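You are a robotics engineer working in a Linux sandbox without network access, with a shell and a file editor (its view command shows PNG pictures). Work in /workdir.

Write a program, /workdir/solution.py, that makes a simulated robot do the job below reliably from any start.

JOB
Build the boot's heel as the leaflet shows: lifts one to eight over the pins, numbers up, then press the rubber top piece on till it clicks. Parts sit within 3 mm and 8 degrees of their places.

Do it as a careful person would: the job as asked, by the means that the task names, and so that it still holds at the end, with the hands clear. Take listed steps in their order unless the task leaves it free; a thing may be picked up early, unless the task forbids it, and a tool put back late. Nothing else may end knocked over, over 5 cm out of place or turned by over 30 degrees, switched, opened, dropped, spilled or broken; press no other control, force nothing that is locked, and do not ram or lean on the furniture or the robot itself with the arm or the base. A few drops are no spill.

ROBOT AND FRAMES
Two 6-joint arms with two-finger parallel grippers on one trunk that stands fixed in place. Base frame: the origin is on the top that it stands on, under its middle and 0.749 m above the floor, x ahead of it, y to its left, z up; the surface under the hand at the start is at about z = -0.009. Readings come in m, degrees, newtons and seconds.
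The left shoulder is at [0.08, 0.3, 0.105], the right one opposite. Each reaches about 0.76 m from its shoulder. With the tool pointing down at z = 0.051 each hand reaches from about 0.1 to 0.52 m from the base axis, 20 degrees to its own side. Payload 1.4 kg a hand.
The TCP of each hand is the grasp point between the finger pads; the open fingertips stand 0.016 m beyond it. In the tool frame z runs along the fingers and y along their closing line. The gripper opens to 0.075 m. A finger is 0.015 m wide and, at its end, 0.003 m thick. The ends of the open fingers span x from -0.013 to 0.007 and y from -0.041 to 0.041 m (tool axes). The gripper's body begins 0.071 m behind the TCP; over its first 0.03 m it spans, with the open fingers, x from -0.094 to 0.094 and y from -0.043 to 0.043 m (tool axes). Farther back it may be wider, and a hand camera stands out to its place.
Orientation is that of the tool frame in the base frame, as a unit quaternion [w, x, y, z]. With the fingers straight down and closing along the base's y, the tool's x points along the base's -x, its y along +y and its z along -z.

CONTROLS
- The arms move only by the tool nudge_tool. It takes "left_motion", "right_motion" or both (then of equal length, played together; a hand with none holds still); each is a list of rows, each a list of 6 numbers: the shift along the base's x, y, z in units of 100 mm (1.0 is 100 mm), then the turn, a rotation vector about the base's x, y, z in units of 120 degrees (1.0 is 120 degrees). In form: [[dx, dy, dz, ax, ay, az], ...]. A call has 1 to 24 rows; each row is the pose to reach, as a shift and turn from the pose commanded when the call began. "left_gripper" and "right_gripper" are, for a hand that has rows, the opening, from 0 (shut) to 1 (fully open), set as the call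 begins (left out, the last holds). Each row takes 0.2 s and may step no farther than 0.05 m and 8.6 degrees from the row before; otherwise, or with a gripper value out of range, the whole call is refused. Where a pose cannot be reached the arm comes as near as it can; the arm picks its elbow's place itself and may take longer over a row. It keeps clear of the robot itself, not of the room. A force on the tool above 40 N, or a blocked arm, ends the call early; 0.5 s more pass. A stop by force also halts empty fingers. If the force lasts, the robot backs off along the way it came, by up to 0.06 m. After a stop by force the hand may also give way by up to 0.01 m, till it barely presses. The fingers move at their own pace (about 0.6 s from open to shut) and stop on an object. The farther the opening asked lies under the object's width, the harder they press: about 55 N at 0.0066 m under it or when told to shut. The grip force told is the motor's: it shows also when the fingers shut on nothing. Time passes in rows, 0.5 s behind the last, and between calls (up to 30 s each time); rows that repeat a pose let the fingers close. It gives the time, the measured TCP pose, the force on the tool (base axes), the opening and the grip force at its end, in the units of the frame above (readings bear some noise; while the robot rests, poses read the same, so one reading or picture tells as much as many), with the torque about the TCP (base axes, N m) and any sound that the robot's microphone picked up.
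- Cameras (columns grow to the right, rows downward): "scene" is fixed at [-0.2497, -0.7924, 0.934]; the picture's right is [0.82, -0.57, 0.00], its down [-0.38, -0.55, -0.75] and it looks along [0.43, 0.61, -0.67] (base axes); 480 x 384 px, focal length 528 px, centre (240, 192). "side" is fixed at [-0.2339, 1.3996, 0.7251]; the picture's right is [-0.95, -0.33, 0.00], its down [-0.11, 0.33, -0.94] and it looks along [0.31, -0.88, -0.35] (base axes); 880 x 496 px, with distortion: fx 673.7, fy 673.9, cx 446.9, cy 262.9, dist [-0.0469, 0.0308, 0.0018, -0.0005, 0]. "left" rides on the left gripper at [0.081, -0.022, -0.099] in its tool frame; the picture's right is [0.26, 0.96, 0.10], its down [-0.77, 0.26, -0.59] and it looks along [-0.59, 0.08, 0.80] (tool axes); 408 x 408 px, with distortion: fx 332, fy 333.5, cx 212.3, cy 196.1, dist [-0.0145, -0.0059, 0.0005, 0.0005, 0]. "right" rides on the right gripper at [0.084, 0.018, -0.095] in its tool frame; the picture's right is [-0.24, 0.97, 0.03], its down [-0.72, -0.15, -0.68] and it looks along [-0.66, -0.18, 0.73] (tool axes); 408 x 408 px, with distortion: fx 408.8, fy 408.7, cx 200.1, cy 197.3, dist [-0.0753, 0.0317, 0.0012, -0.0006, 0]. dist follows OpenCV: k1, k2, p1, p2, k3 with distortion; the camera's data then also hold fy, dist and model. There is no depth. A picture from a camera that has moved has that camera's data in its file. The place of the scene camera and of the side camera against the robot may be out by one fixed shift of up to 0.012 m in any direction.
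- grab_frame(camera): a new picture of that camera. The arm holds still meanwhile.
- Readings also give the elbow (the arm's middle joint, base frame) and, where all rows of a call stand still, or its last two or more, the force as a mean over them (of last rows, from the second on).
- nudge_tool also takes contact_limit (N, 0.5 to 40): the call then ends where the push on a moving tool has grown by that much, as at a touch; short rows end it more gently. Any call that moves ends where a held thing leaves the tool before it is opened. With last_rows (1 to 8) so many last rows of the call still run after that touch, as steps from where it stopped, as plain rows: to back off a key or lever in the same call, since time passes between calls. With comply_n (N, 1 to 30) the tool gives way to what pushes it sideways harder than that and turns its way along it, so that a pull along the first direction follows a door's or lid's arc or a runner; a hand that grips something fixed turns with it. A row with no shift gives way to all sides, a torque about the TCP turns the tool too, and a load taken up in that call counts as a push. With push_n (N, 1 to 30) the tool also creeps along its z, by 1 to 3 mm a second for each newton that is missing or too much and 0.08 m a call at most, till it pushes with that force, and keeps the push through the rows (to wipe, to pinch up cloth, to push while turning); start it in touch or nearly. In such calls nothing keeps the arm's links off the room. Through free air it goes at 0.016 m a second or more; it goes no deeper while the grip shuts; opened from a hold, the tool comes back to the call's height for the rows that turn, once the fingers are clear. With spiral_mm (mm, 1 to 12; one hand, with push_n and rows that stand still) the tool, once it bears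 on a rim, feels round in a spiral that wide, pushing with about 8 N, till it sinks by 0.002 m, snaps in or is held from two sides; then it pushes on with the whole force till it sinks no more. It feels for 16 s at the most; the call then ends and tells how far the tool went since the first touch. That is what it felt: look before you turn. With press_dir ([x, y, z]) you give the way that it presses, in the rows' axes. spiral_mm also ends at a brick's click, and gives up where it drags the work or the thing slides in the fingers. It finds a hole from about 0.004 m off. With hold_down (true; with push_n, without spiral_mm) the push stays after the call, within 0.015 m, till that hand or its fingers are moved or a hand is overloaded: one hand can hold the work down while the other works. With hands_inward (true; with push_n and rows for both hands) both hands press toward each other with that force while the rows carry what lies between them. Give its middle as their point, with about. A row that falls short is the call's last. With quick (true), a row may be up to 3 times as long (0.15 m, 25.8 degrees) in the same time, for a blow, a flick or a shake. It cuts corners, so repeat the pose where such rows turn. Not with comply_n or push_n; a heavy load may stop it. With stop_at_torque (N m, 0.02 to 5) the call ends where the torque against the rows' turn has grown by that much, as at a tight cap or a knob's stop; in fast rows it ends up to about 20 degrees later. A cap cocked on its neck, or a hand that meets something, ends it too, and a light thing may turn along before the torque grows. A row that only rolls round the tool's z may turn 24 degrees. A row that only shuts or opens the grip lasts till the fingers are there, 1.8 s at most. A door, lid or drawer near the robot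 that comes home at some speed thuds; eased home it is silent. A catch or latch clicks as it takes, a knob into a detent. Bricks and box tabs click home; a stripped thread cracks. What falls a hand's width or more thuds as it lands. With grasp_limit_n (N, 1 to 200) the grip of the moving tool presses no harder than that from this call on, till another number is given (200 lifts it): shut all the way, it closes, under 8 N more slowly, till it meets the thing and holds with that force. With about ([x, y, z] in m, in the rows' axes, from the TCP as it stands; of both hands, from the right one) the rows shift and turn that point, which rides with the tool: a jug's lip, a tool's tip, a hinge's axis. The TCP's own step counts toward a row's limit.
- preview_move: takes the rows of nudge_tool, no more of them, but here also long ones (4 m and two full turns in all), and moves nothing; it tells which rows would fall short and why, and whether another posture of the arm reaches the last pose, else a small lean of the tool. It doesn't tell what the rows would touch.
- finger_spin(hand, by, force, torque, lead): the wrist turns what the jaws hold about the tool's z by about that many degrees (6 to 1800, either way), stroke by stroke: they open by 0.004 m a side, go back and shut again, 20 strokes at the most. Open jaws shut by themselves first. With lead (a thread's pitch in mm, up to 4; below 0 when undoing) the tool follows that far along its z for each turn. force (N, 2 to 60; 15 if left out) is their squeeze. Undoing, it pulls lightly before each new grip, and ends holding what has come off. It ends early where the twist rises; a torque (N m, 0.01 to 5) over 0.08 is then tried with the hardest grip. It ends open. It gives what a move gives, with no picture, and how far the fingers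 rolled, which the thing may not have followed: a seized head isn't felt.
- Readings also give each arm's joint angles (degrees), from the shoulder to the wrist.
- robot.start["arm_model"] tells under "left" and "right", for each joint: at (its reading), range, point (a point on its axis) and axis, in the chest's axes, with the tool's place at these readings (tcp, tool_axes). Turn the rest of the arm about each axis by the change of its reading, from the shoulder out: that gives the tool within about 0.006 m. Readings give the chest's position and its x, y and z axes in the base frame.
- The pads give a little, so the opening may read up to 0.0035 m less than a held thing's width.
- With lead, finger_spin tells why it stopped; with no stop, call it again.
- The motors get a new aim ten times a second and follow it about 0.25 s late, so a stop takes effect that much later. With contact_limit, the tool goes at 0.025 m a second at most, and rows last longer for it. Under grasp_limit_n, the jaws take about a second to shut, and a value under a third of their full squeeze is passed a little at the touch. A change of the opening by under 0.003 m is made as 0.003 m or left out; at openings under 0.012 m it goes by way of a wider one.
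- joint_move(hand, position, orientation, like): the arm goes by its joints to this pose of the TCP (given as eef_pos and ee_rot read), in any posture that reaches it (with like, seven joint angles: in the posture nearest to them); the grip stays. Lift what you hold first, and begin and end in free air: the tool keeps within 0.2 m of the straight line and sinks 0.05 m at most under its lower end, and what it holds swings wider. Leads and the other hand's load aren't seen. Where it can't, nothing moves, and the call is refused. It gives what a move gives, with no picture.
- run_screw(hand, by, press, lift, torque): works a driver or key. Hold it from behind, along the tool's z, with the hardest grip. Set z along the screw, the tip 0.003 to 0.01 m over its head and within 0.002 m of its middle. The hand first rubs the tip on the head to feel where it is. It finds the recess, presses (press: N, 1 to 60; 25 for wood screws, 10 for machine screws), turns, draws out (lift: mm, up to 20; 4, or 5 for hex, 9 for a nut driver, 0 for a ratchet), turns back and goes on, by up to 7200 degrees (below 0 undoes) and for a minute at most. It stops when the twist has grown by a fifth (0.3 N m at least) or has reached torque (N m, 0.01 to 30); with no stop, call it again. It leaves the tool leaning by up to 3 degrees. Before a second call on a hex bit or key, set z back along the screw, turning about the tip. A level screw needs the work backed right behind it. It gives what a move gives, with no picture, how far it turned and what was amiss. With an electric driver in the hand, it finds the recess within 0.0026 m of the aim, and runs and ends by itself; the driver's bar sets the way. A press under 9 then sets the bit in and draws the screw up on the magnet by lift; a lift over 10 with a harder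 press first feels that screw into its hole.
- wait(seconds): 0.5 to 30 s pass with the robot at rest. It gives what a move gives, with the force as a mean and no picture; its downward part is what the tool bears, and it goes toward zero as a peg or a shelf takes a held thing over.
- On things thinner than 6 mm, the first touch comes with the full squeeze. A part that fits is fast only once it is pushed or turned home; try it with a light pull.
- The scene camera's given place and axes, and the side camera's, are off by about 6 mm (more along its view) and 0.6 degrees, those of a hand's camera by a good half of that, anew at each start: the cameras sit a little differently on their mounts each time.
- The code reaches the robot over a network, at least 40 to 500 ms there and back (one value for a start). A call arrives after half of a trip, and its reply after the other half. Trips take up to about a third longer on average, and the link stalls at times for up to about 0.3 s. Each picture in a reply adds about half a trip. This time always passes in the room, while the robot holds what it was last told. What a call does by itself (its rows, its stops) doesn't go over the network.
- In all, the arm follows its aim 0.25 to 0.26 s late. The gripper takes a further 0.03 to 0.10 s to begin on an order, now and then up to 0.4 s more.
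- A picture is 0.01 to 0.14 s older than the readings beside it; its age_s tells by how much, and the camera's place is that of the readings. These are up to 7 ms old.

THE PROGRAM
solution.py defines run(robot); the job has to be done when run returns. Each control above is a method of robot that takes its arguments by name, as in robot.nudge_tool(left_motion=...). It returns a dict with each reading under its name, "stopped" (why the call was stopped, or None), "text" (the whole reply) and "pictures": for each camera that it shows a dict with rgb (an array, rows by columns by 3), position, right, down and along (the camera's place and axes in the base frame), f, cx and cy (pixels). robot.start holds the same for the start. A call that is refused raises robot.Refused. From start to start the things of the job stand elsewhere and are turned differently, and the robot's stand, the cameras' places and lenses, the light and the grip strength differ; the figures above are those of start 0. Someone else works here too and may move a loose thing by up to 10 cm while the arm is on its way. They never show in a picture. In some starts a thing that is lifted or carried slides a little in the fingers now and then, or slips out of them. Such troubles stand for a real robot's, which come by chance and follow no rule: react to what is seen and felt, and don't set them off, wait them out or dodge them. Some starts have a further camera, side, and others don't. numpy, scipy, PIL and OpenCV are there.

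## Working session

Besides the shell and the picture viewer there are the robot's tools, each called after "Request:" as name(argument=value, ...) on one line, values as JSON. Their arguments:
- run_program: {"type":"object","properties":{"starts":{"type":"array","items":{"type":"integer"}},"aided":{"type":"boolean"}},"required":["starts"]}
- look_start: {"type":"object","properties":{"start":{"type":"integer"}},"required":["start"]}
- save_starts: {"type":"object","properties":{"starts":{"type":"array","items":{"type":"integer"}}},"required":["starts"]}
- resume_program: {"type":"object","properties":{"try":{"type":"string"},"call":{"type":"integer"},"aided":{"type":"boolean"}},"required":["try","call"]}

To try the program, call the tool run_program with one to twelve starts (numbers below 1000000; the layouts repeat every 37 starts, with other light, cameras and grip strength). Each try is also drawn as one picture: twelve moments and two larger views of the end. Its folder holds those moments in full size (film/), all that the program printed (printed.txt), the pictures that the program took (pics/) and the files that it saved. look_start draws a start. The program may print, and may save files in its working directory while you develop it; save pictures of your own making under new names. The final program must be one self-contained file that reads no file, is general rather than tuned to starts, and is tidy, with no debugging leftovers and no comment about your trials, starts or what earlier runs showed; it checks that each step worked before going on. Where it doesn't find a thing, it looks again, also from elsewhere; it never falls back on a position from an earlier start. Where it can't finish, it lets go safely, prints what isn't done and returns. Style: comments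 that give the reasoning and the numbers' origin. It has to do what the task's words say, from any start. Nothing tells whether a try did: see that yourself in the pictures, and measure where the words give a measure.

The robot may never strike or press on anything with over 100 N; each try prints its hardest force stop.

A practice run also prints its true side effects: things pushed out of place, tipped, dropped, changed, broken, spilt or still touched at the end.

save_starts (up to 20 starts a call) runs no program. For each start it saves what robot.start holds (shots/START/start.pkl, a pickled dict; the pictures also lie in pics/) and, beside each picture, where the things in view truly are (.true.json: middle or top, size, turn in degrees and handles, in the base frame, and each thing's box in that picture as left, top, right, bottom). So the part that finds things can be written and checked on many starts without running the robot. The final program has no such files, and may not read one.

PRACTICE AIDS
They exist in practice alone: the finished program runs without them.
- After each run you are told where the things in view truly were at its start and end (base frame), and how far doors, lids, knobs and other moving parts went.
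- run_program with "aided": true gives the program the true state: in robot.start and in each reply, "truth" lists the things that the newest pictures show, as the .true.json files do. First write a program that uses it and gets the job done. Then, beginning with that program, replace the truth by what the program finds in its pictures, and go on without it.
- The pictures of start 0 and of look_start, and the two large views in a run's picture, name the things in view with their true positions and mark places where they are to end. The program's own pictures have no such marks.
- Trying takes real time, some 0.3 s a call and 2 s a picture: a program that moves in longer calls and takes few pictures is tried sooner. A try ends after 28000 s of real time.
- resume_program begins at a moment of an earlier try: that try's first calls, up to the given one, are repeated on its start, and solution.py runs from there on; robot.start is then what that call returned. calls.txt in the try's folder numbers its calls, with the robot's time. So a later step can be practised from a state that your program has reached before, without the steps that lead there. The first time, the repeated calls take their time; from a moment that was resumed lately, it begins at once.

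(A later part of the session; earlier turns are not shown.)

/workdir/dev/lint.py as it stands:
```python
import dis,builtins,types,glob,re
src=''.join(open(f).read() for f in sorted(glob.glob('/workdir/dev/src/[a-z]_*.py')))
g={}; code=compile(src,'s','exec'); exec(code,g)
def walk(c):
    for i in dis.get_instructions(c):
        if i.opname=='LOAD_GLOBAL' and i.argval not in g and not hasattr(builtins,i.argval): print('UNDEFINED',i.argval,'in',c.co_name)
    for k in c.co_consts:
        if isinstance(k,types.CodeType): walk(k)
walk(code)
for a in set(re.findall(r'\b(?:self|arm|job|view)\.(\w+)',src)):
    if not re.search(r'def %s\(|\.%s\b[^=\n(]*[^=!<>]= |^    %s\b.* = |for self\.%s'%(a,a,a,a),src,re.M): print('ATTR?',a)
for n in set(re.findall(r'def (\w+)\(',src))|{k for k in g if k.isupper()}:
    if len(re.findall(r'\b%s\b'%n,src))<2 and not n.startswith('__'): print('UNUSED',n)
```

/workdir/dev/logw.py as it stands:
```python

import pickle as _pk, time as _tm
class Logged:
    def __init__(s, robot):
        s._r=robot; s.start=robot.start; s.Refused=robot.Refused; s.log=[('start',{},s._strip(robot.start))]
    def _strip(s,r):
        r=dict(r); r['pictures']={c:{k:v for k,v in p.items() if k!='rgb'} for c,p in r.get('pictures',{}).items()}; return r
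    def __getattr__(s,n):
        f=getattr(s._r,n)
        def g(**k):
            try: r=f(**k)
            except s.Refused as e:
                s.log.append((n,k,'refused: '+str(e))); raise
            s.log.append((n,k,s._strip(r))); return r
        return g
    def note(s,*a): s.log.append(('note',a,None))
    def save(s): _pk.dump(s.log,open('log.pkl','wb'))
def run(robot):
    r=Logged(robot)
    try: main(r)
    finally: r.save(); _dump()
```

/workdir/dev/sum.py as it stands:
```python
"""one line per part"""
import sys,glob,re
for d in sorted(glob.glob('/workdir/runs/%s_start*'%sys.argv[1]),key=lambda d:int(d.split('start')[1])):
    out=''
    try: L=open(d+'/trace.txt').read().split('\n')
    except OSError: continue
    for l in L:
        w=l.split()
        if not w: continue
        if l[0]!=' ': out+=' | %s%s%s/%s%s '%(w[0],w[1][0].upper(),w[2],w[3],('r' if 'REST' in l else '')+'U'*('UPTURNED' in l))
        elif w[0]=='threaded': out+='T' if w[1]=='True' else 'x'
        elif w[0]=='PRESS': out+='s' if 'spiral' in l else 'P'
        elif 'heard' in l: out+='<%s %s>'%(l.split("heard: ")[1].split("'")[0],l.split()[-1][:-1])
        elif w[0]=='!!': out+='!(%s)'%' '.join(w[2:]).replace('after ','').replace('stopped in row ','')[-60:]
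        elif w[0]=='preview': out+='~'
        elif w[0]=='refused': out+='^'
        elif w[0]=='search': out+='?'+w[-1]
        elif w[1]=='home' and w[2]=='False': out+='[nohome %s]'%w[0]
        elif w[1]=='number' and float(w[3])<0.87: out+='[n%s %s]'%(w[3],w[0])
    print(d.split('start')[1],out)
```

Request:
run_program(starts=[14,7,17], aided=true)

```text
start 14: the program crashed; ended at 186 s after 97 calls; force stops 0; side effects: heel lift is still touched; picture: runs/025_start14/film.png
truly, at the start (base frame, m): heel lift middle [0.41, -0.395, 0.019], turned 174.0 degrees; heel lift middle [0.078, 0.085, 0.019], turned 145.0 degrees; heel lift middle [0.199, 0.084, 0.019], turned 121.0 degrees; heel lift middle [0.133, 0.027, 0.019], turned -23.0 degrees; heel lift middle [0.362, -0.286, 0.019], turned -10.0 degrees; heel lift middle [0.44, -0.317, 0.019], turned -35.0 degrees; heel lift middle [0.334, -0.369, 0.019], turned 154.0 degrees; heel lift middle [0.145, 0.149, 0.019], turned -56.0 degrees; rubber top piece middle [0.016, -0.171, 0.003], turned 171.0 degrees; ribbed board middle [0.383, -0.342, 0.008], turned -24.0 degrees; sealed cement tin middle [0.333, 0.487, 0.059], turned 86.0 degrees; heel leaflet middle [0.514, 0.142, 0.134], turned -46.0 degrees; ribbed board middle [0.14, 0.083, 0.008], turned -48.0 degrees
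truly, at the end (base frame, m): heel lift middle [0.407, -0.395, 0.048], turned 174.0 degrees; heel lift middle [0.078, 0.085, 0.019], turned 145.0 degrees; heel lift middle [0.199, 0.084, 0.019], turned 121.0 degrees; heel lift middle [0.133, 0.027, 0.019], turned -23.0 degrees; heel lift middle [0.362, -0.286, 0.019], turned -10.0 degrees; heel lift middle [0.44, -0.317, 0.019], turned -35.0 degrees; heel lift middle [0.334, -0.369, 0.019], turned 154.0 degrees; heel lift middle [0.145, 0.149, 0.019], turned -56.0 degrees; rubber top piece middle [0.016, -0.171, 0.003], turned 171.0 degrees; ribbed board middle [0.383, -0.342, 0.008], turned -24.0 degrees; sealed cement tin middle [0.333, 0.487, 0.059], turned 86.0 degrees
Traceback (most recent call last):
  File "solution.py", line 1870, in run
    try: main(r)
         ~~~~^^^
  File "solution.py", line 1780, in main
    job.put_on(number)
    ~~~~~~~~~~^^^^^^^^
  File "solution.py", line 1756, in put_on
    self.take(grasp)
    ~~~~~~~~~^^^^^^^
  File "solution.py", line 1801, in g
    try: r=f(self,*a,**k)
           ~^^^^^^^^^^^^^
  File "solution.py", line 1543, in take
    self.see_held(self.held[:3, 2] if touched else None)
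    ~~~~~~~~~~~~~^^^^^^^^^^^^^^^^^^^^^^^^^^^^^^^^^^^^^^^
  File "solution.py", line 1805, in g
    if after: after(self,r,pre,*a,**k)
              ~~~~~^^^^^^^^^^^^^^^^^^^
TypeError: _a() takes 3 positional arguments but 4 were given

start 7: the program crashed; ended at 153 s after 99 calls; force stops 0; side effects: heel lift is still touched; picture: runs/025_start7/film.png
truly, at the start (base frame, m): heel lift middle [0.179, -0.123, 0.011], turned -101.0 degrees; heel lift middle [0.299, -0.094, 0.011], turned 53.0 degrees; heel lift middle [0.26, -0.171, 0.011], turned 41.0 degrees; heel lift middle [0.296, 0.475, 0.011], turned -128.0 degrees; heel lift middle [0.286, 0.348, 0.011], turned -157.0 degrees; heel lift middle [0.223, -0.052, 0.011], turned 61.0 degrees; heel lift middle [0.231, 0.427, 0.011], turned 20.0 degrees; heel lift middle [0.347, 0.396, 0.011], turned -141.0 degrees; rubber top piece middle [0.401, 0.556, -0.003], turned 19.0 degrees; sneaker middle [0.353, -0.457, 0.04], turned -3.0 degrees; ribbed board middle [0.239, -0.11, 0.0], turned -119.0 degrees; ribbed board middle [0.289, 0.41, 0.0], turned -145.0 degrees; heel leaflet middle [0.538, -0.061, 0.133], turned -126.0 degrees
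truly, at the end (base frame, m): heel lift middle [0.178, -0.12, 0.038], turned -101.0 degrees; heel lift middle [0.298, -0.094, 0.011], turned 53.0 degrees; heel lift middle [0.26, -0.172, 0.011], turned 41.0 degrees; heel lift middle [0.296, 0.475, 0.011], turned -128.0 degrees; heel lift middle [0.286, 0.348, 0.011], turned -157.0 degrees; heel lift middle [0.223, -0.052, 0.011], turned 61.0 degrees; heel lift middle [0.231, 0.427, 0.011], turned 20.0 degrees; heel lift middle [0.347, 0.396, 0.011], turned -141.0 degrees; rubber top piece middle [0.401, 0.556, -0.003], turned 19.0 degrees; ribbed board middle [0.239, -0.11, 0.0], turned -119.0 degrees; sneaker middle [0.353, -0.457, 0.04], turned -3.0 degrees; heel leaflet middle [0.538, -0.061, 0.133], turned -126.0 degrees
Traceback (most recent call last):
  File "solution.py", line 1870, in run
    try: main(r)
         ~~~~^^^
  File "solution.py", line 1780, in main
    job.put_on(number)
    ~~~~~~~~~~^^^^^^^^
  File "solution.py", line 1756, in put_on
    self.take(grasp)
    ~~~~~~~~~^^^^^^^
  File "solution.py", line 1801, in g
    try: r=f(self,*a,**k)
           ~^^^^^^^^^^^^^
  File "solution.py", line 1543, in take
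    self.see_held(self.held[:3, 2] if touched else None)
    ~~~~~~~~~~~~~^^^^^^^^^^^^^^^^^^^^^^^^^^^^^^^^^^^^^^^
  File "solution.py", line 1805, in g
    if after: after(self,r,pre,*a,**k)
              ~~~~~^^^^^^^^^^^^^^^^^^^
TypeError: _a() takes 3 positional arguments but 4 were given

start 17: the program crashed; ended at 151 s after 99 calls; force stops 0; side effects: heel lift is still touched; picture: runs/025_start17/film.png
truly, at the start (base frame, m): heel lift middle [0.283, 0.258, 0.016], turned -77.0 degrees; heel lift middle [0.377, 0.179, 0.016], turned 79.0 degrees; heel lift middle [0.355, -0.21, 0.016], turned -59.0 degrees; heel lift middle [0.425, -0.25, 0.016], turned 50.0 degrees; heel lift middle [0.302, 0.164, 0.016], turned -105.0 degrees; heel lift middle [0.468, -0.161, 0.016], turned -106.0 degrees; heel lift middle [0.393, -0.136, 0.016], turned 69.0 degrees; heel lift middle [0.368, 0.27, 0.016], turned -85.0 degrees; rubber top piece middle [0.115, 0.19, 0.001], turned 36.0 degrees; ribbed board middle [0.334, 0.216, 0.005], turned -78.0 degrees; ribbed board middle [0.415, -0.189, 0.005], turned -112.0 degrees; sealed cement tin middle [0.645, 0.267, 0.057], turned 10.0 degrees; sneaker middle [0.641, -0.427, 0.046], turned 77.0 degrees; heel leaflet middle [0.647, -0.023, 0.126], turned -84.0 degrees
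truly, at the end (base frame, m): heel lift middle [0.283, 0.258, 0.052], turned -77.0 degrees; heel lift middle [0.377, 0.179, 0.016], turned 79.0 degrees; heel lift middle [0.355, -0.21, 0.016], turned -59.0 degrees; heel lift middle [0.425, -0.25, 0.016], turned 50.0 degrees; heel lift middle [0.302, 0.164, 0.016], turned -105.0 degrees; heel lift middle [0.468, -0.161, 0.016], turned -106.0 degrees; heel lift middle [0.393, -0.136, 0.016], turned 69.0 degrees; heel lift middle [0.368, 0.27, 0.016], turned -85.0 degrees; rubber top piece middle [0.115, 0.19, 0.001], turned 36.0 degrees; ribbed board middle [0.334, 0.216, 0.005], turned -78.0 degrees; sealed cement tin middle [0.645, 0.267, 0.057], turned 10.0 degrees
Traceback (most recent call last):
  File "solution.py", line 1870, in run
    try: main(r)
         ~~~~^^^
  File "solution.py", line 1780, in main
    job.put_on(number)
    ~~~~~~~~~~^^^^^^^^
  File "solution.py", line 1756, in put_on
    self.take(grasp)
    ~~~~~~~~~^^^^^^^
  File "solution.py", line 1801, in g
    try: r=f(self,*a,**k)
           ~^^^^^^^^^^^^^
  File "solution.py", line 1543, in take
    self.see_held(self.held[:3, 2] if touched else None)
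    ~~~~~~~~~~~~~^^^^^^^^^^^^^^^^^^^^^^^^^^^^^^^^^^^^^^^
  File "solution.py", line 1805, in g
    if after: after(self,r,pre,*a,**k)
              ~~~~~^^^^^^^^^^^^^^^^^^^
TypeError: _a() takes 3 positional arguments but 4 were given
```

```bash
cd /workdir/dev && python sum.py 025
```

```text
7  | 1L90/18 
14  | 1R90/18 
17  | 1L0/18 
```

```bash
cd /workdir/dev && cat hooks.py && cat mk.sh && wc -l src/*.py
```

```text
import pickle as _pk, sys as _sys, types as _types, copy as _copy, time as _time
np.set_printoptions(precision=1,suppress=True,linewidth=200)
View.__getstate__=lambda s:{k:v for k,v in vars(s).items() if k not in('rgb','free')}
Arm.__getstate__=lambda s:{k:v for k,v in vars(s).items() if k not in('robot','reply')}
_jobs=[]; _views=[]; _out=open('trace.txt','w')
def _dump(name='state.pkl'):
    m=_types.ModuleType(__name__); m.__dict__.update(globals()); _sys.modules[__name__]=m
    _pk.dump((_jobs[0],_views),open(name,'wb')); _out.flush()
def _p(*a): print(*a,file=_out)
def _wrap(cls,name,after=None,before=None):
    f=getattr(cls,name)
    def g(self,*a,**k):
        pre=before(self,*a,**k) if before else None
        try: r=f(self,*a,**k)
        except Trouble as e:
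            if not getattr(e,'told',0): 'it sank' in str(e) or _p('  !!',name,e,'(after v%d)'%(len(_views)-1)); e.told=1
            raise
        if after: after(self,r,pre,*a,**k)
        return r
    setattr(cls,name,g)
def _i(v): return np.round(v).astype(int)
def _c(c): return '%s %s'%(c[:3]/MM,_i(c[3:]/DEG))
def _a(s,v,pre): v.index=len(_views); _views.append(v)
_wrap(Arm,'look',_a)
_wrap(Job,'__init__',lambda s,r,pre,*a:_jobs.append(s))
def _a(s,r,pre,*a,**k):
    h=[l for l in s.reply['text'].split('\n') if l.startswith('heard')]
    if h: _p('  ',h,'t',s.reply['time_s'],'F',_i(s.read('wrist_force')))
_wrap(Arm,'send',_a)
def _a(s,r,pre,*a,**k): _p('  PRESS',a,k,(s.where()[:3,3]-pre)/MM,s.clicked)
_wrap(Arm,'press',_a,lambda s,*a,**k:s.where()[:3,3])
def _a(s,r,pre):
    g,rest=r; s.G=g.tool; f=s.parts[s.number].frame
    _p(s.number,g.arm.hand,round(np.arctan2(-g.tool[0,1],g.tool[1,1])/DEG),round(np.arcsin(-g.tool[2,0])/DEG),g.use,'at',_i((f[:3,3]-UP*s.map.bench)/MM),'tilt %.0f'%(tilt_of(f)/DEG),'UPTURNED'*int(s.parts[s.number].upturned),'REST %s'%_i(rest[:3,3]/MM) if rest is not None else '','t %d cpu %d'%(max(a.reply['time_s'] for a in s.arms),_time.process_time()))
_wrap(Job,'plan',_a)
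def _a(s,v,pre):
    v.held=s.held; v.number=s.number; f=v.tool@s.held; h=change_to(inv(s.heel.frame)@f,np.eye(4))
    w=_copy.copy(v); w.rgb=v.rgb; w.free=v.free.copy(); w.hide_hand(s.map.mount(s.arm),PAD_HULL)
    _p('  v%d'%v.index,'held',_c(change_to(s.held,inv(s.G))),'sup %.2f'%outline_support(w,f,s.map.scale,s.number),'w %.1f'%(v.width/MM),'d %.1f'%(grip_depth(s.held)/MM),'heel '+_c(h) if norm(h[:2])<0.03 else '','F',_i(s.arm.read('wrist_force')))
_wrap(Job,'see_held',_a)
def _a(s,r,pre,*a):
    v=_views[-1]; v.held=inv(v.tool)@s.place_of(s.number); v.number=s.number; _p('  v%d'%v.index,'home',r)
_fn=find_number
def find_number(v,f,sc,n,*a):
    r=_fn(v,f,sc,n,*a); _p('  v%d'%v.index,'number',n,'%.2f'%r[0],r[1][:2]/MM); return r
_wrap(Job,'is_on_pins',lambda s,r,pre,*a:_p('  threaded',r,'%.1f'%(s.height_over(s.over_pins(0))/MM)))
_wrap(Job,'lies_home',_a)
_wrap(Job,'search',lambda s,r,pre,*a:_p('  search -> v%d'%_views[-1].index))
for _n in ('take','thread','lay_down','line_up','recover','press_on'): _wrap(Job,_n)
def _a(s,r,pre):
    _dump('state0.pkl'); o=[]
    for v in _views:
        for t,g in v.sightings:
            if t is s.heel: o.append(int((abs(g.misfit(v,t.frame,s.map.scale)[0])<1.5).sum()))
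    _p('  pins',o,'parts',sorted(s.parts),'scale %.3f'%s.map.scale)
_wrap(Job,'measure_heel',_a)
for _n in ('travel','plan'): _wrap(Job,_n)

def _a(s,r,pre,*path):
    if len(path)==3 and 'every row' not in r: _p('  preview',r[:200])
_wrap(Arm,'preview',_a)

_wrap(Job,'is_allowed',lambda s,r,pre,g,f:r or _p('  refused',g.arm.hand,_i(f[:3,3]/MM)))
#!/bin/bash
# mk.sh [experiment.py]: development build with logging
cd /workdir/dev
{ cat src/[a-z]_*.py | sed 's/^def run(robot)/def main(robot)/'; cat hooks.py; [ -n "$1" ] && cat "$1"; cat logw.py; } > ../solution.py
python3 -m py_compile ../solution.py
python3 lint.py
  242 src/a_base.py
  431 src/b_see.py
  144 src/c_map.py
  188 src/d_arm.py
  259 src/e_bench.py
  522 src/f_job.py
 1786 total
```

```bash
cd /workdir/dev && cat src/a_base.py src/d_arm.py
```

```text
"""Stack a boot's heel: lifts one to eight over the two pins, then the rubber top piece.

The arms are soft and their readings are off by millimetres and degrees, so the program
  1. sweeps both hand cameras over the bench and finds the parts, the boot and the leaflet,
  2. fits the arms' errors and the things' places together to all that it has seen (Map),
  3. takes each part by its edges, measures how it sits in the fingers, threads it on the pins
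     and looks whether it lies home before it takes the next.
Lengths are in metres and angles in radians unless a name or a comment says otherwise.
"""
import collections
import contextlib
import copy
import functools
import itertools

import cv2
import numpy as np
from scipy import ndimage
from scipy.spatial import KDTree
from scipy.spatial.transform import Rotation

MM, DEG = 1e-3, np.pi / 180
UP = np.array([0.0, 0.0, 1.0])
HANDS = ("left", "right")

# The kit at its middle size, measured in rectified hand-camera pictures. It comes larger or
# smaller as a whole; Map fits that factor. A part's frame lies in its top face midway between
# the holes, with x toward the flat edge. The heel's frame lies likewise on the bare sole.
TOP = 9                                   # the top piece goes on like a ninth lift
HOLES = np.array([[-10.575, 0, 0], [10.575, 0, 0]]) * MM
HOLE_RADIUS = 2.8 * MM
FLAT_EDGE = 22.1 * MM                     # the same on all parts
LIFT_THICK, TOP_THICK = 5.75 * MM, 8.3 * MM
RIB_HEIGHT = 16.6 * MM                    # of the boards' ribs over the bench
SEAT_HEIGHT = 123.5 * MM                  # of the sole at the pins, over the bench
PIN_LENGTH, PIN_RADIUS = 51.2 * MM, 2.0 * MM
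SOLE = np.array([[-39, 0], [-32, -19], [-12, -30], [60, -33], [110, -37], [150, -30], [182, -13],
                 [194, 12], [182, 37], [150, 50], [115, 48], [75, 33], [50, 29], [-10, 30],
                 [-30, 21]]) * MM
LEAFLET_SIZE, LEAFLET_LEAN = (0.41, 0.30), 30 * DEG

# The printed numbers, one character a millimetre, with the flat edge to the right.
NUMBERS = """
...++++... ....++.... ..+++++... .....+++.. .++++++++. .......... ++++++++++ ..........
..+###+... ..+####+.. .+######.. ....+###.. .+#######+ ..+####+.. #########+ ..+####+..
.#####+... .+##++##+. +###+###+. ....+###.. .###+++++. .+##++##.. +########+ .###++##+.
+##+##+... .##+..+##. +##+.+###. ...+####.. .###...... .##+..++.. .....+###+ .##...+#+.
.+.+##+... ......+##. .++..+###. ..+#++##.. .###++++.. .##....... .....###+. .##...+#+.
...+##+... ......##+. ...++###+. ..++.+##.. .#######+. +#+.+++... ....+###+. .+#+..##+.
...+##+... .....+##.. ...####+.. .+#+..##.. .########+ +#######.. ...+###+.. ..+####+..
...+##+... ....+##+.. ...+####+. +#+..+##.. .++++++##+ +##+..+#+. ...+##+... .+##++##..
....##+... ...###.... .....+###. +#++++##+. ......+### +##...+##. ..+###+... +##...+##.
...+##+... ..##+..... +++...###+ #########+ .++...+### +##...+##. ..+###+... +##...+##.
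...+##+... .+#+...... ###+.+###+ +++++###+. +###+++##+ .##+..+#+. ..+##+.... +##...+##.
+########+ +###+++++. +#######+. .....+##.. .########+ .+##++##+. ..###+.... .##+.+##+.
+########+ +########. .+#####++. ......#+.. .+######+. ..+####+.. .+###+.... .+#####+..
.+++++++++ .......... ...++++... .......... ...++++... ....++.... ..+++..... ....++....
"""
NUMBER_MATCH = 0.86                       # on the pins the right number scores over 0.9

OPEN = 75 * MM
GIVE = 7 * MM                             # a full grip reads 2 mm under leather, 5 under rubber
# The hand in its tool frame, from the fingers' silhouettes; y counts outward from a pad.
FINGER_TIP = np.array([6.0, 1.0, 15.0]) * MM     # the corner that a hand camera sees as the tip
PAD_MIDDLE, PAD_END = np.array([0, 0, 12]) * MM, np.array([[6, 0, 15.5], [-7, 0, 15.5]]) * MM
FINGER_HULL = np.array([[6, 0, 15], [6, 3, 15], [-7, 0, 15], [23, 0, -52], [14, 12, -52],
                        [-54, 0, -52], [5, 28, -74]]) * MM
PAD_HULL = np.vstack([FINGER_HULL[:3], np.array([[11, 0, 2], [9, 5, 2], [-17, 0, 2]]) * MM])
GRIPPER_FRONT = np.array([[x, y, z] for x, z in ((-60, -83), (-10, -59), (-40, -160))
                          for y in (-90, 0, 90)]) * MM


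class Trouble(Exception):
    """A step did not work out; the text says how."""


def part_size(number):
    """Length, width and thickness: each part is a little smaller than the one before."""
    return np.array([(57.05 - 1.63 * (number - 1)) * MM, (54.97 - 2.04 * (number - 1)) * MM,
                     TOP_THICK if number == TOP else LIFT_THICK])


def part_outline(number, count=60):
    """Evenly spaced points and tangents round a part's top face: half an ellipse, two
    sides that close in by 0.75 mm, and the flat edge. The face ends 0.17 mm inside the width."""
    length, width, _ = part_size(number)
    half, waist = width / 2 - 0.17 * MM, -1.5 * MM
    turn = np.linspace(0, np.pi, 40)
    back = np.c_[waist - (length - FLAT_EDGE + waist) * np.sin(turn), half * np.cos(turn)]
    end = half - 0.75 * MM
    corner = np.array([[FLAT_EDGE - 1.5 * MM, -end], [FLAT_EDGE, 1.5 * MM - end]])
    ring = np.vstack([back, corner, corner[::-1] * [1, -1], back[:1]])
    run = np.r_[0, np.cumsum(norm(np.diff(ring, axis=0)))]
    spots = (np.arange(count) + 0.5) / count * run[-1]
    points, ahead = (np.c_[np.interp(s, run, ring[:, 0]), np.interp(s, run, ring[:, 1]), 0 * s]
                     for s in (spots, spots + 0.1 * MM))
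    return points, unit(ahead - points)


# ---------------------------------------------------------------------------------- geometry

def norm(vectors):
    return np.linalg.norm(vectors, axis=-1)


def unit(vectors):
    return vectors / (norm(vectors)[..., None] + 1e-12)


def rot(vector):
    return cv2.Rodrigues(np.asarray(vector, float))[0]


def rotvec(matrix):
    return Rotation.from_matrix(matrix).as_rotvec()


def pose(rotation=np.eye(3), place=(0, 0, 0)):
    frame = np.eye(4)
    frame[:3, :3], frame[:3, 3] = rotation, place
    return frame


def flat_pose(place, yaw=0.0):
    return pose(rot(UP * yaw), place)


def yaw_of(frame):
    return np.arctan2(frame[1, 0], frame[0, 0])


def tilt_of(frame):
    return np.arccos(np.clip(frame[2, 2], -1, 1))


def inv(frame):
    return pose(frame[:3, :3].T, -frame[:3, :3].T @ frame[:3, 3])


def apply(frame, points):
    return np.asarray(points) @ frame[:3, :3].T + frame[:3, 3]


def nudged(frame, change):
    """The frame shifted by change[:3] and turned about its own origin by change[3:]."""
    return pose(rot(change[3:]) @ frame[:3, :3], frame[:3, 3] + change[:3])


def change_to(goal, frame):
    """The change for which nudged(frame, change) is the goal."""
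    return np.r_[goal[:3, 3] - frame[:3, 3], rotvec(goal[:3, :3] @ frame[:3, :3].T)]


def raised(frame, height):
    return pose(frame[:3, :3], frame[:3, 3] + UP * height)


def grid(half_x, half_y, step):
    """Points of the plane z = 0, laid out like a picture taken from above."""
    nx, ny = round(half_x / step), round(half_y / step)
    x, y = np.meshgrid(np.arange(-nx, nx + 1) * step, np.arange(ny, -ny - 1, -1) * step)
    return np.dstack([x, y, 0 * x])


def circle(radius, count):
    turn = np.arange(count) * 2 * np.pi / count
    return radius * np.c_[np.cos(turn), np.sin(turn), 0 * turn]


def blur(image, sigma):
    return cv2.GaussianBlur(np.asarray(image, np.float32), (0, 0), sigma)


def peaks(score, spacing, least):
    """Indices of the local maxima above `least`, best first."""
    found = np.argwhere((score == ndimage.maximum_filter(score, spacing)) & (score > least))
    return [tuple(index) for index in found[np.argsort(-score[tuple(found.T)])]]


def read_tool(reply, hand):
    w, x, y, z = reply[hand + "_ee_rot"]
    return pose(Rotation.from_quat([x, y, z, w]).as_matrix(), reply[hand + "_eef_pos"])


def camera_pose(picture):
    axes = np.array([picture["right"], picture["down"], picture["along"]], float).T
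    u, _, vt = np.linalg.svd(axes)
    return pose(u @ vt, picture["position"])


class Chain:
    """One arm's kinematics as its motors read them."""

    REAL = [0, 1, 3, 4, 5, 6]             # the model's third joint is a dummy

    def __init__(self, start, hand):
        model = start["arm_model"][hand]
        chest = pose(np.array(start["chest axes"]).T, start["chest position"])
        self.hand = hand
        self.at = np.radians(model["at"])[self.REAL]
        self.low, self.high = np.radians(model["range"])[self.REAL].T
        self.points = apply(chest, np.array(model["point"])[self.REAL])
        self.axes = unit(np.array(model["axis"])[self.REAL] @ chest[:3, :3].T)
        self.tool = read_tool(start, hand)
        self.mount = inv(self.tool) @ camera_pose(start["pictures"][hand])
        self.seeds = np.radians([[swing, 25, 75, 75, 90, roll] for swing in range(-120, 151, 30)
                                 for roll in (-80, 0, 80)])
        self.seed_tools = np.array([self.fk(q) for q in self.seeds])

    def links(self, q):
        """The tool's frame, and each joint's point and axis."""
        frame, points, axes = np.eye(4), [], []
        for point, axis, turn in zip(self.points, self.axes, q - self.at):
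            points.append(apply(frame, point))
            axes.append(frame[:3, :3] @ axis)
            turned = rot(axis * turn)
            frame = frame @ pose(turned, point - turned @ point)
        return frame @ self.tool, np.array(points), np.array(axes)

    def fk(self, q):
        return self.links(q)[0]

    def jacobian(self, q, point=None):
        tool, points, axes = self.links(q)
        point = tool[:3, 3] if point is None else point
        return np.vstack([np.cross(axes, point - points).T, axes.T])

    def ik(self, goal, q=None):
        """The joint angles for this tool frame, near q if given; None where there are none."""
        if q is None:
            q = self.seeds[(((self.seed_tools - goal) * [1, 1, 1, 20]) ** 2).sum((1, 2)).argmin()]
        for _ in range(25):
            tool, points, axes = self.links(q)
            miss = change_to(goal, tool)
            if np.abs(miss).max() < 2e-5:
                return q
            jac = np.vstack([np.cross(axes, tool[:3, 3] - points).T, axes.T])
            step = np.linalg.solve(jac.T @ jac + 1e-5 * np.eye(6), jac.T @ miss)
            q = q + step * min(1, 0.5 / np.abs(step).max())
        return None


# ---------------------------------------------------------------------------------- the arms

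class Stopped(Trouble):
    """The robot ended a move early."""


class Arm(Chain):
    """Moves one arm to true poses. `q` holds the commanded joint angles."""

    # How far each joint rests behind its command, from slow ramps in free air.
    FRICTION = np.array([0.3, 1.0, 0.5, 0.65, 0.55, 0.45]) * DEG
    # Balls (x, y, z, radius) that cover the gripper's body and its two triangular fingers.
    BALLS = np.array([[x, side * y, z, radius] for side in (-1, 1) for x, y, z, radius in (
        (-44, 0, -125, 48), (-50, 30, -95, 34), (-8, 50, -50, 22), (-78, 55, -62, 14),
        (-48, 46, -32, 10), (-80, 8, -70, 17), (-80, 30, -70, 17))]) * MM

    def __init__(self, robot, hand, world):
        super().__init__(robot.start, hand)
        self.robot, self.world = robot, world
        self.q, self.reply = self.at, robot.start
        self.clicked = False

    def read(self, name):
        return np.asarray(self.reply[f"{self.hand}_{name}"], float)

    def joints(self):
        return np.radians(self.read("joint angles"))[self.REAL]

    def where(self):
        """The tool's true frame now."""
        q = self.joints()
        tool = self.world.true_tool(self, q, q - self.q)
        return pose(tool[:3, :3], tool[:3, 3] + self.read("eef_pos") - self.fk(q)[:3, 3])

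    def solve(self, goal, q=None):
        """The joint angles that put the tool truly at this frame, or None."""
        q = self.ik(goal) if q is None else q
        for _ in range(2):
            if q is not None:
                q = self.ik(self.fk(q) @ inv(self.world.true_tool(self, q)) @ goal, q)
        return q

    def aim(self, goal, q=None):
        """Likewise, but also None beyond a joint's range."""
        q = self.solve(goal, q)
        return q if q is not None and self.slack(q) > 0 else None

    def slack(self, q):
        return min((q - self.low).min(), (self.high - q).min())

    def balls(self, q, more=np.zeros((0, 4))):
        """Balls that cover the hand, its camera, the wrist and the forearm, and `more` balls
        that ride with the tool: x, y, z, radius, and the distance from the upper arm."""
        (read, joints, _), tool = self.links(q), self.world.true_tool(self, q)
        hand = np.vstack([self.BALLS, np.r_[apply(self.mount, -0.012 * UP), 0.024],
                          np.r_[apply(inv(read), joints[4]), 0.048], more])
        own = norm(apply(read, hand[:, None, :3]) - np.linspace(joints[1], joints[2], 12)).min(1)
        return np.vstack([np.c_[apply(tool, hand[:, :3]), hand[:, 3], own - 0.034],
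                          np.c_[np.linspace(joints[2], joints[3], 4), [[0.045, 1]] * 4]])

    def rows(self, path):
        """The argument for nudge_tool that runs through these joint angles."""
        rows = np.array([change_to(self.fk(q), self.fk(self.q)) for q in path])
        for last, turn in zip(rows[:, 3:], rows[1:, 3:]):
            if norm(turn - last) > np.pi:                 # past half a turn, keep turning on
                turn -= 2 * np.pi * unit(turn)
        return {self.hand + "_motion": (rows / np.repeat([0.1, 120 * DEG], 3)).tolist()}

    def preview(self, *stops):
        """What the robot, which keeps an arm well off its own body, says of 24 rows from here
        through these joint angles."""
        path = [np.linspace(*leg, 24 // len(stops) + 1)[1:] for leg in zip((self.q,) + stops, stops)]
        try:
            return self.robot.preview_move(**self.rows(np.vstack(path)))["text"]
        except self.robot.Refused as refusal:
            return str(refusal)

    def send(self, path, opening=None, **options):
        """Run through these joint angles, one row of nudge_tool each."""
        if opening is not None:
            options[self.hand + "_gripper"] = float(np.clip(opening / OPEN, 0, 1))
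        for first in range(0, len(path), 24):
            piece = path[first:first + 24]
            try:
                self.reply, self.q = self.robot.nudge_tool(**self.rows(piece), **options), piece[-1]
            except self.robot.Refused as refusal:
                raise Trouble(f"a move was refused ({refusal})") from refusal
            heard = self.reply["text"].partition("heard:")[2].split("\n")[0]
            if "pop" in heard:            # the top piece has come out of its catch again
                self.clicked, heard = False, heard.rpartition("pop")[2]
            self.clicked |= "snap" in heard or "click" in heard
            why = self.reply["stopped"]
            behind = norm(self.fk(self.q)[:3, 3] - self.read("eef_pos"))
            if why or (behind > 35 * MM and "push_n" not in options):
                self.relax()
                raise Stopped((why or "the arm falls short").split(";")[0])

    def relax(self):
        """Make the measured pose the commanded one. A push leaves the command centimetres
        beyond the work, and the hand would plunge there as soon as it opened."""
        if "is now the measured one" not in (self.reply["stopped"] or ""):
            position, orientation, like = (self.read(name).tolist()
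                                           for name in ("eef_pos", "ee_rot", "joint angles"))
            try:
                self.robot.joint_move(hand=self.hand, position=position, orientation=orientation,
                                      like=like)
            except self.robot.Refused:    # a stop at a touch also takes the command back
                self.robot.nudge_tool(**{self.hand + "_motion": [[0, 0, -0.1, 0, 0, 0]]},
                                      contact_limit=0.5)
        self.q = self.joints()

    def route(self, *stops):
        """Joint angles from here through the stops, in steps short enough for one row each.
        Each stop is repeated, as the trailing arm would cut the corner."""
        path = [self.q]
        for stop in stops:
            speeds = [self.jacobian(q) @ (stop - path[-1]) for q in np.linspace(path[-1], stop, 9)]
            count = int(max(max(norm(v[:3]) / 0.042, norm(v[3:]) / (7.5 * DEG)) for v in speeds))
            path += [*np.linspace(path[-1], stop, count + 2)[1:], stop]
        return path[1:]

    def stroke(self, q, height, step):
        """Joint angles that take the tool straight up or down from q, as well as they can."""
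        tool, path = self.world.true_tool(self, q), [q]
        for level in np.linspace(0, height, int(abs(height) / step) + 2)[1:]:
            ahead = self.solve(raised(tool, level), path[-1])
            path.append(path[-1] if ahead is None else np.clip(ahead, self.low, self.high))
        return path[1:]

    def rise(self, height, step=8 * MM, **options):
        self.send(self.stroke(self.q, height, step), **options)

    def sink(self, depth):
        """Go straight down. The joints that this does not need would creep on toward their
        commands and take the hand a millimetre aside, so they are told to stay where they are."""
        still = np.where([1, 0, 0, 0, 1, 1], self.joints(), self.q)
        self.send([still] + self.stroke(still, -depth, 2 * MM))

    def lower(self, height):
        """Go straight down to this height. Tells whether the hand came to rest sooner."""
        self.sink(self.where()[2, 3] - height)
        for _ in range(3):
            if self.where()[2, 3] > height + 0.8 * MM:
                self.rise(-2 * MM, MM)
        return self.where()[2, 3] > height + 1.2 * MM

    def grip(self, opening):
        self.send([self.q] * 5, opening)

    def press(self, *forces, **options):
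        """Push straight down with each force in turn, till something clicks or gives way."""
        try:
            for force in forces:
                self.send([self.q] * 12, push_n=force, press_dir=[0, 0, -1], **options)
                if self.clicked:
                    break
            self.relax()
        except Stopped:
            pass
        self.send([self.q])

    def land(self, goal, within=0.6 * MM):
        """Come down to a true tool frame. The joints stick, so small corrections do nothing or
        jump; instead the same run-in, in which every joint moves, is repeated with the last
        miss added to it. A stroke on down from here keeps its line."""
        end = self.aim(goal, self.q)
        if end is None:
            raise Trouble("a pose is out of reach")
        travel = end - self.stroke(end, 15 * MM, 15 * MM)[-1]
        way = np.where(abs(travel) > 0.1 * DEG, np.sign(travel), np.sign(end - self.seeds[13]))
        run_in = way * np.maximum(abs(travel), 2 * self.FRICTION + 0.6 * DEG)
        end = end + way * self.FRICTION
        for gain in (1, 0.7, 0.5, 0.5, 0.4, 0.4):
            path = [end - run_in * share for share in (1, 1, 0.75, 0.5, 0.3, 0.12, 0, 0)]
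            self.send(self.route(path[0])[:-1] + path)
            miss = change_to(goal, self.where())
            if norm(miss[:3]) > 15 * MM:  # as where the robot keeps the hand off its own base
                raise Trouble("the hand does not get there")
            if norm(miss[:2]) < within and abs(miss[2]) < 3 * within:
                break
            end = end + gain * np.linalg.solve(self.jacobian(end), miss)
            end = np.clip(end, self.low, self.high)

    def look(self):
        picture = self.robot.grab_frame(camera=self.hand)["pictures"][self.hand]
        return View(picture, self, self.joints(), self.joints() - self.q, self.read("width"))
```

```bash
cd /workdir/dev && cat src/e_bench.py
```

```text
# ---------------------------------------------------------------------------------- the bench

def high_posture(swing, side=1, reach=0):
    """Joint angles that hold the hand over all on the bench, with its camera looking down."""
    return np.radians([swing, -25 + reach, 92 - reach, 85, 90 - 38 * side, 112 * side])


def upright(q):
    """The arm drawn up high, with its swing and its hand's roll as they are."""
    return np.r_[q[0], np.radians([-15, 80, 85, 90]), q[5]]


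def sweep_postures(reach=0):
    """High postures all round an arm: out with the wrist rolled one way, back with it the other."""
    return [high_posture(swing, side, reach)
            for side, swings in ((1, range(-70, 93, 27)), (-1, range(115, -48, -27)))
            for swing in swings]


def tool_axes(heading, lean):
    """The tool pointing down with its camera behind it, then leant so that it points ahead."""
    return rot(UP * heading) @ rot([0, -lean, 0]) @ np.diag([-1.0, 1, -1])


class Bench:
    """Knows where things are, keeps that up to date, and moves the arms among them."""

    PARK = high_posture(-70)

    def __init__(self, robot):
        self.map = Map()
        self.arms = [Arm(robot, hand, self.map) for hand in HANDS]
        self.parts = {}                   # the loose parts, by their numbers
        self.homes = []                   # the lifts as they first lay, along the boards' ribs
        self.heel = self.leaflet = self.bare_spots = self.clutter = None
        self.stacked = 0                  # how many parts lie home on the heel
        self.held = None                  # the held part's frame, in the tool's frame

    def survey(self):
        """Sweep both cameras over the bench, one arm at a time, and find everything."""
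        for arm in self.arms:
            lifted = pose(rot(-0.4 * arm.axes[1]) @ arm.tool[:3, :3], arm.tool[:3, 3] + 0.12 * UP)
            arm.send(arm.route(np.clip(arm.ik(lifted, arm.q), arm.low, arm.high), self.PARK), OPEN)
        views = []
        for arm in self.arms:
            sweep = list(self.sweep(arm))
            self.map.fingertips[arm.hand] = sweep[0], find_fingertips(sweep)
            views += sweep
        self.map.fit()
        for view in views:
            self.map.add(view)
            self.note_lifts(view, 0.12)   # unfitted, the arms disagree by up to 0.08 m
        for tolerance in (1000, 100, 20):
            self.map.fit(2, tolerance)
        self.refit(views)
        if not self.parts:
            raise Trouble("no lift is in sight")
        places = np.array([thing.frame[:3, 3] for thing in self.parts.values()])
        middle = (places.min(0) + places.max(0)) / 2      # the boot stands between the boards
        middle[2] = self.map.bench + SEAT_HEIGHT * self.map.scale
        self.heel = Thing(find_heel(views, middle, self.map.scale), SEAT_HEIGHT, 3 * MM)
        self.leaflet = find_leaflet(views, self.map.bench)[1]
        for view in views:
            self.note_top_piece(view)
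        self.refit(views)
        self.homes = [thing for number, thing in self.parts.items() if number != TOP]
        self.chart_mat(views)

    def chart_mat(self, views):
        """Find what else stands about, which is where no view sees the mat at a shoe's height or
        at that of the lid of the green tin. Then find bare spots to lay a part on."""
        places = grid(0.4, 0.8, 0.01) + [0.4, 0, self.map.bench]
        known = [thing.frame[:3, 3] for thing in self.parts.values()]
        known += list(apply(self.heel.frame, [[x, 0, -SEAT_HEIGHT] for x in (-0.03, 0.08, 0.18)]))
        before = apply(inv(self.leaflet), places)
        unknown = ((norm(places[:, :, None] - known).min(2) > 0.11) & (places[..., 0] > 0.22)
                   & ((before[..., 0] < -0.1) | (abs(before[..., 1]) > 0.25)))
        witnesses = np.max([ndimage.grey_opening(shown * (mat == 0), 3) * unknown for shown, mat in
                            (mat_counts(views, places + z * UP) for z in (0.04, 0.115))], axis=0)
        self.clutter = KDTree(places[witnesses > 1][:, :2])
        bare = ndimage.distance_transform_edt(mat_counts(views, places)[1] > 0, 0.01) > 0.065
        bare &= ndimage.distance_transform_edt(witnesses == 0, 0.01) > 0.11
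        for foot, radius in [(np.zeros(3), 0.14)] + [(arm.points[0], 0.21) for arm in self.arms]:
            bare &= norm(places - foot) > radius
        self.bare_spots = places[::4, ::4][bare[::4, ::4]]

    def sweep(self, arm):
        self.park_other(arm)
        for q in sweep_postures():
            arm.send(arm.route(q))
            yield arm.look()

    def planes(self, view, height):
        """Where to seek a part, as (level frame, reach): at this height in the middle of the
        view, and on the boot's sole and pins, where it may have fallen."""
        camera, along = view.pose[:3, 3], view.pose[:3, 2]
        drop = camera[2] - self.map.bench - height * self.map.scale
        ahead = along * [1, 1, 0] * drop / max(-along[2], 0.5)
        yield flat_pose(camera + ahead - UP * drop), np.clip(norm(ahead) + 0.7 * drop, 0.1, 0.3)
        if self.homes and camera[2] > self.heel.frame[2, 3] + 0.08:
            yield self.heel.frame @ pose(place=[0.09, 0, 0.018]), 0.13
            yield raised(self.heel.frame, PIN_LENGTH + LIFT_THICK), 0.06

    def ribs_under(self, frame):
        """The direction of the ribs that a part lies on, or None if it lies on something else."""
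        for home in self.homes:
            if norm((home.frame - frame)[:3, 3] / [25 * MM, 25 * MM, 6 * MM]) < 1:
                return home.frame[:3, 0]

    def lying_at(self, frame, *leeways):
        return Thing(frame, (frame[2, 3] - self.map.bench) / self.map.scale, *leeways)

    def note(self, view, number, frame, sighting, gate):
        """Book a sighting. A part that is no longer where it was starts afresh; after the
        survey that means it was moved or has fallen, and may lie anyhow."""
        thing = self.parts.get(number)
        if (thing is None or abs(yaw_of(inv(thing.frame) @ frame)) > 25 * DEG
                or norm((frame - thing.frame)[:3, 3]) > gate + 2 * thing.leeway):
            self.parts[number] = self.lying_at(frame, *((20 * MM, 4 * DEG) if self.homes else ()))
        view.sightings.append((self.parts[number], sighting))

    def note_lifts(self, view, gate=15 * MM):
        """Seek lifts under the camera, and farther off where the map has one."""
        areas = list(self.planes(view, RIB_HEIGHT + LIFT_THICK))[::-1]
        areas += [(thing.frame, 30 * MM + thing.leeway) for thing in self.parts.values()
                  if view.shows(view.project(thing.frame[:3, 3]))]
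        found = {}
        for plane, reach in areas:
            found.update(find_lifts(view, plane, reach))
        for number, (frame, scale) in found.items():
            if number > self.stacked:
                self.note(view, number, frame, hole_sighting(view, frame, scale), gate)

    def note_upturned_lift(self, view, number):
        for plane, reach in self.planes(view, LIFT_THICK):
            lift = find_upturned_lift(view, plane, reach, number)
            if lift is not None:
                self.note(view, number, lift[0], hole_sighting(view, *lift), 15 * MM)
                break

    def note_top_piece(self, view):
        for plane, reach in self.planes(view, TOP_THICK):
            frame = find_top_piece(view, plane, reach, self.map.scale)
            if frame is not None:
                self.note(view, TOP, frame, part_sighting(view, frame, self.map.scale, TOP), 20 * MM)
                break

    def refit(self, views):
        """Fit the map. Where one of these views still disagrees on a part, the part has moved."""
        self.map.fit()
        numbers, moved = {thing: number for number, thing in self.parts.items()}, False
        for view in views:
            for index, (thing, sighting) in enumerate(view.sightings):
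                miss = sighting.misfit(view, thing.frame, self.map.scale)[0]
                if thing in numbers and np.mean(abs(miss)) > 3:
                    self.parts[numbers[thing]], moved = copy.copy(thing), True
                    view.sightings[index] = self.parts[numbers[thing]], sighting
        if moved:
            self.map.fit(4)

    def boxes(self):
        """What the arms must keep off: (frame, lowest corner, highest corner), corners in mm."""
        ground, heel = flat_pose(UP * self.map.bench), self.heel.frame
        yield ground, (-999, -999, -99), (999, 999, 0)
        yield ground, (-60, -55, 0), (50, 55, 70)                 # the foot of the camera's pole
        yield ground, (-200, -25, 0), (20, 25, 500)
        for foot in (flat_pose(arm.points[0] * [1, 1, 0]) for arm in self.arms):
            yield foot, (-45, -45, 0), (45, 45, 140)              # an arm's column and its plate
            yield foot, (-36, -100, 0), (36, 100, 25)
        yield heel, (-28, -32, -140), (50, 32, 0)                 # the boot's leg, round behind
        yield heel, (-40, -19, -140), (0, 19, 0)
        yield heel, (-30, -24, 0), (22, 24, 6 * self.stacked)     # the lifts on it
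        yield heel, (-13, -2, 0), (13, 2, 52)                     # the pins
        yield heel, (50, -38, -60), (165, 52, 26)                 # the foot
        yield heel, (165, -22, -35), (196, 45, 30)                # the toe
        yield heel, (-55, -42, -140), (150, 42, -120)             # the stand's plate
        yield self.leaflet @ pose(rot([0, LEAFLET_LEAN, 0])), (0, -225, 0), (10, 225, 325)
        for number, thing in self.parts.items():
            if number != TOP:
                yield thing.frame, (-33, -27, -22), (23, 27, 0)

    def room(self, balls):
        """The gap between each of these balls and the nearest thing on the bench."""
        centres = balls[..., :3]
        over = np.maximum(centres[..., 2] - 0.13, 0)              # the tin is the tallest clutter
        gaps = np.minimum(balls[..., 4], np.hypot(self.clutter.query(centres[..., :2])[0], over))
        for frame, *corners in self.boxes():
            local, (low, high) = apply(inv(frame), centres), np.array(corners) * MM * self.map.scale
            out = np.maximum(low - local, local - high)
            gaps = np.minimum(gaps, norm(np.maximum(out, 0)) + np.minimum(out.max(-1), 0))
        return gaps - balls[..., 3]

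    def ways(self, arm, goal):
        """Pairs of postures by way of which the arm and what it holds keep clear, best first."""
        load = np.array([[0, -39, 10, 8], [0, 39, 10, 8]]) * MM   # the fingertips
        if self.held is not None:
            rim = apply(self.held, circle(21 * MM, 8) - np.array([5, 0, 3]) * MM)
            load = np.c_[rim, np.full(8, 9 * MM)]

        @functools.lru_cache(None)
        def leg(start, end):
            """The cost of a leg, which trades its length for some 35 mm of room, and its room."""
            balls = np.array([arm.balls(q, load) for q in np.linspace(start, end, 6)])
            room = self.room(np.linspace(balls[:-1], balls[1:], 5))
            lengths = norm(np.diff(balls[..., :3], axis=0))
            return ((np.exp(-room / (7 * MM)) + 0.002) * lengths).sum(), room.min()

        def legs(*stops):
            stops = [tuple(q) for q in stops]
            return np.array([leg(*pair) for pair in zip(stops, stops[1:])]).T

        def cost(way):
            return legs(arm.q, *way, goal)[0].sum()

        def above(q):
            return [q, *arm.stroke(q, 0.16, 0.06), (q + upright(q)) / 2, upright(q)]
        ways = sorted(map(np.array, itertools.product(above(arm.q), above(goal))), key=cost)
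        best, chance = ways[0], np.random.default_rng(0)
        for _ in range(60):
            if legs(arm.q, *best, goal)[1].min() > 30 * MM:
                break
            other = best + chance.normal(0, 6 * DEG, best.shape) * chance.permutation([[0], [1]])
            best = min(best, np.clip(other, arm.low + DEG, arm.high - DEG), key=cost)
        least = min(*legs(arm.q, arm.q, goal, goal)[1, ::2], 0) - 5 * MM
        return [way for way in [best] + ways if legs(arm.q, *way, goal)[1].min() > least]

    def travel(self, arm, goal, opening=None):
        """Go to these joint angles by the best way that the robot too finds clear."""
        if goal is None:
            raise Trouble("a pose is out of reach")
        for way in self.ways(arm, goal)[:20]:
            if "would meet" not in arm.preview(*way, goal):
                return arm.send(arm.route(*way, goal), opening)
        raise Trouble("there is no clear way")

    def park_other(self, arm):
        for other in self.arms:
            if other is not arm and other.q is not self.PARK:
                if self.heel is None:
                    other.send(other.route(self.PARK))
                else:
                    self.travel(other, self.PARK)
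                other.q = self.PARK

    def viewpoints(self, arm, point, distance):
        """Joint angles from which the camera sees a point just past the fingertips, one for
        each side that the arm can look from."""
        camera = self.map.mount(arm)[:3, 3]
        target = camera + distance * unit(30 * MM * UP - camera)
        outward = point - arm.points[0]
        for roll in np.array([-90, -45, 0, 45, 90]) * DEG:
            for lean in np.array([0, 10, 20, 30, 40]) * DEG:
                axes = tool_axes(np.arctan2(outward[1], outward[0]) + roll, lean)
                q = arm.aim(pose(axes, point - axes @ target))
                if q is not None and arm.slack(q) > 2 * DEG and self.room(arm.balls(q)).min() > 15 * MM:
                    yield q
                    break
```

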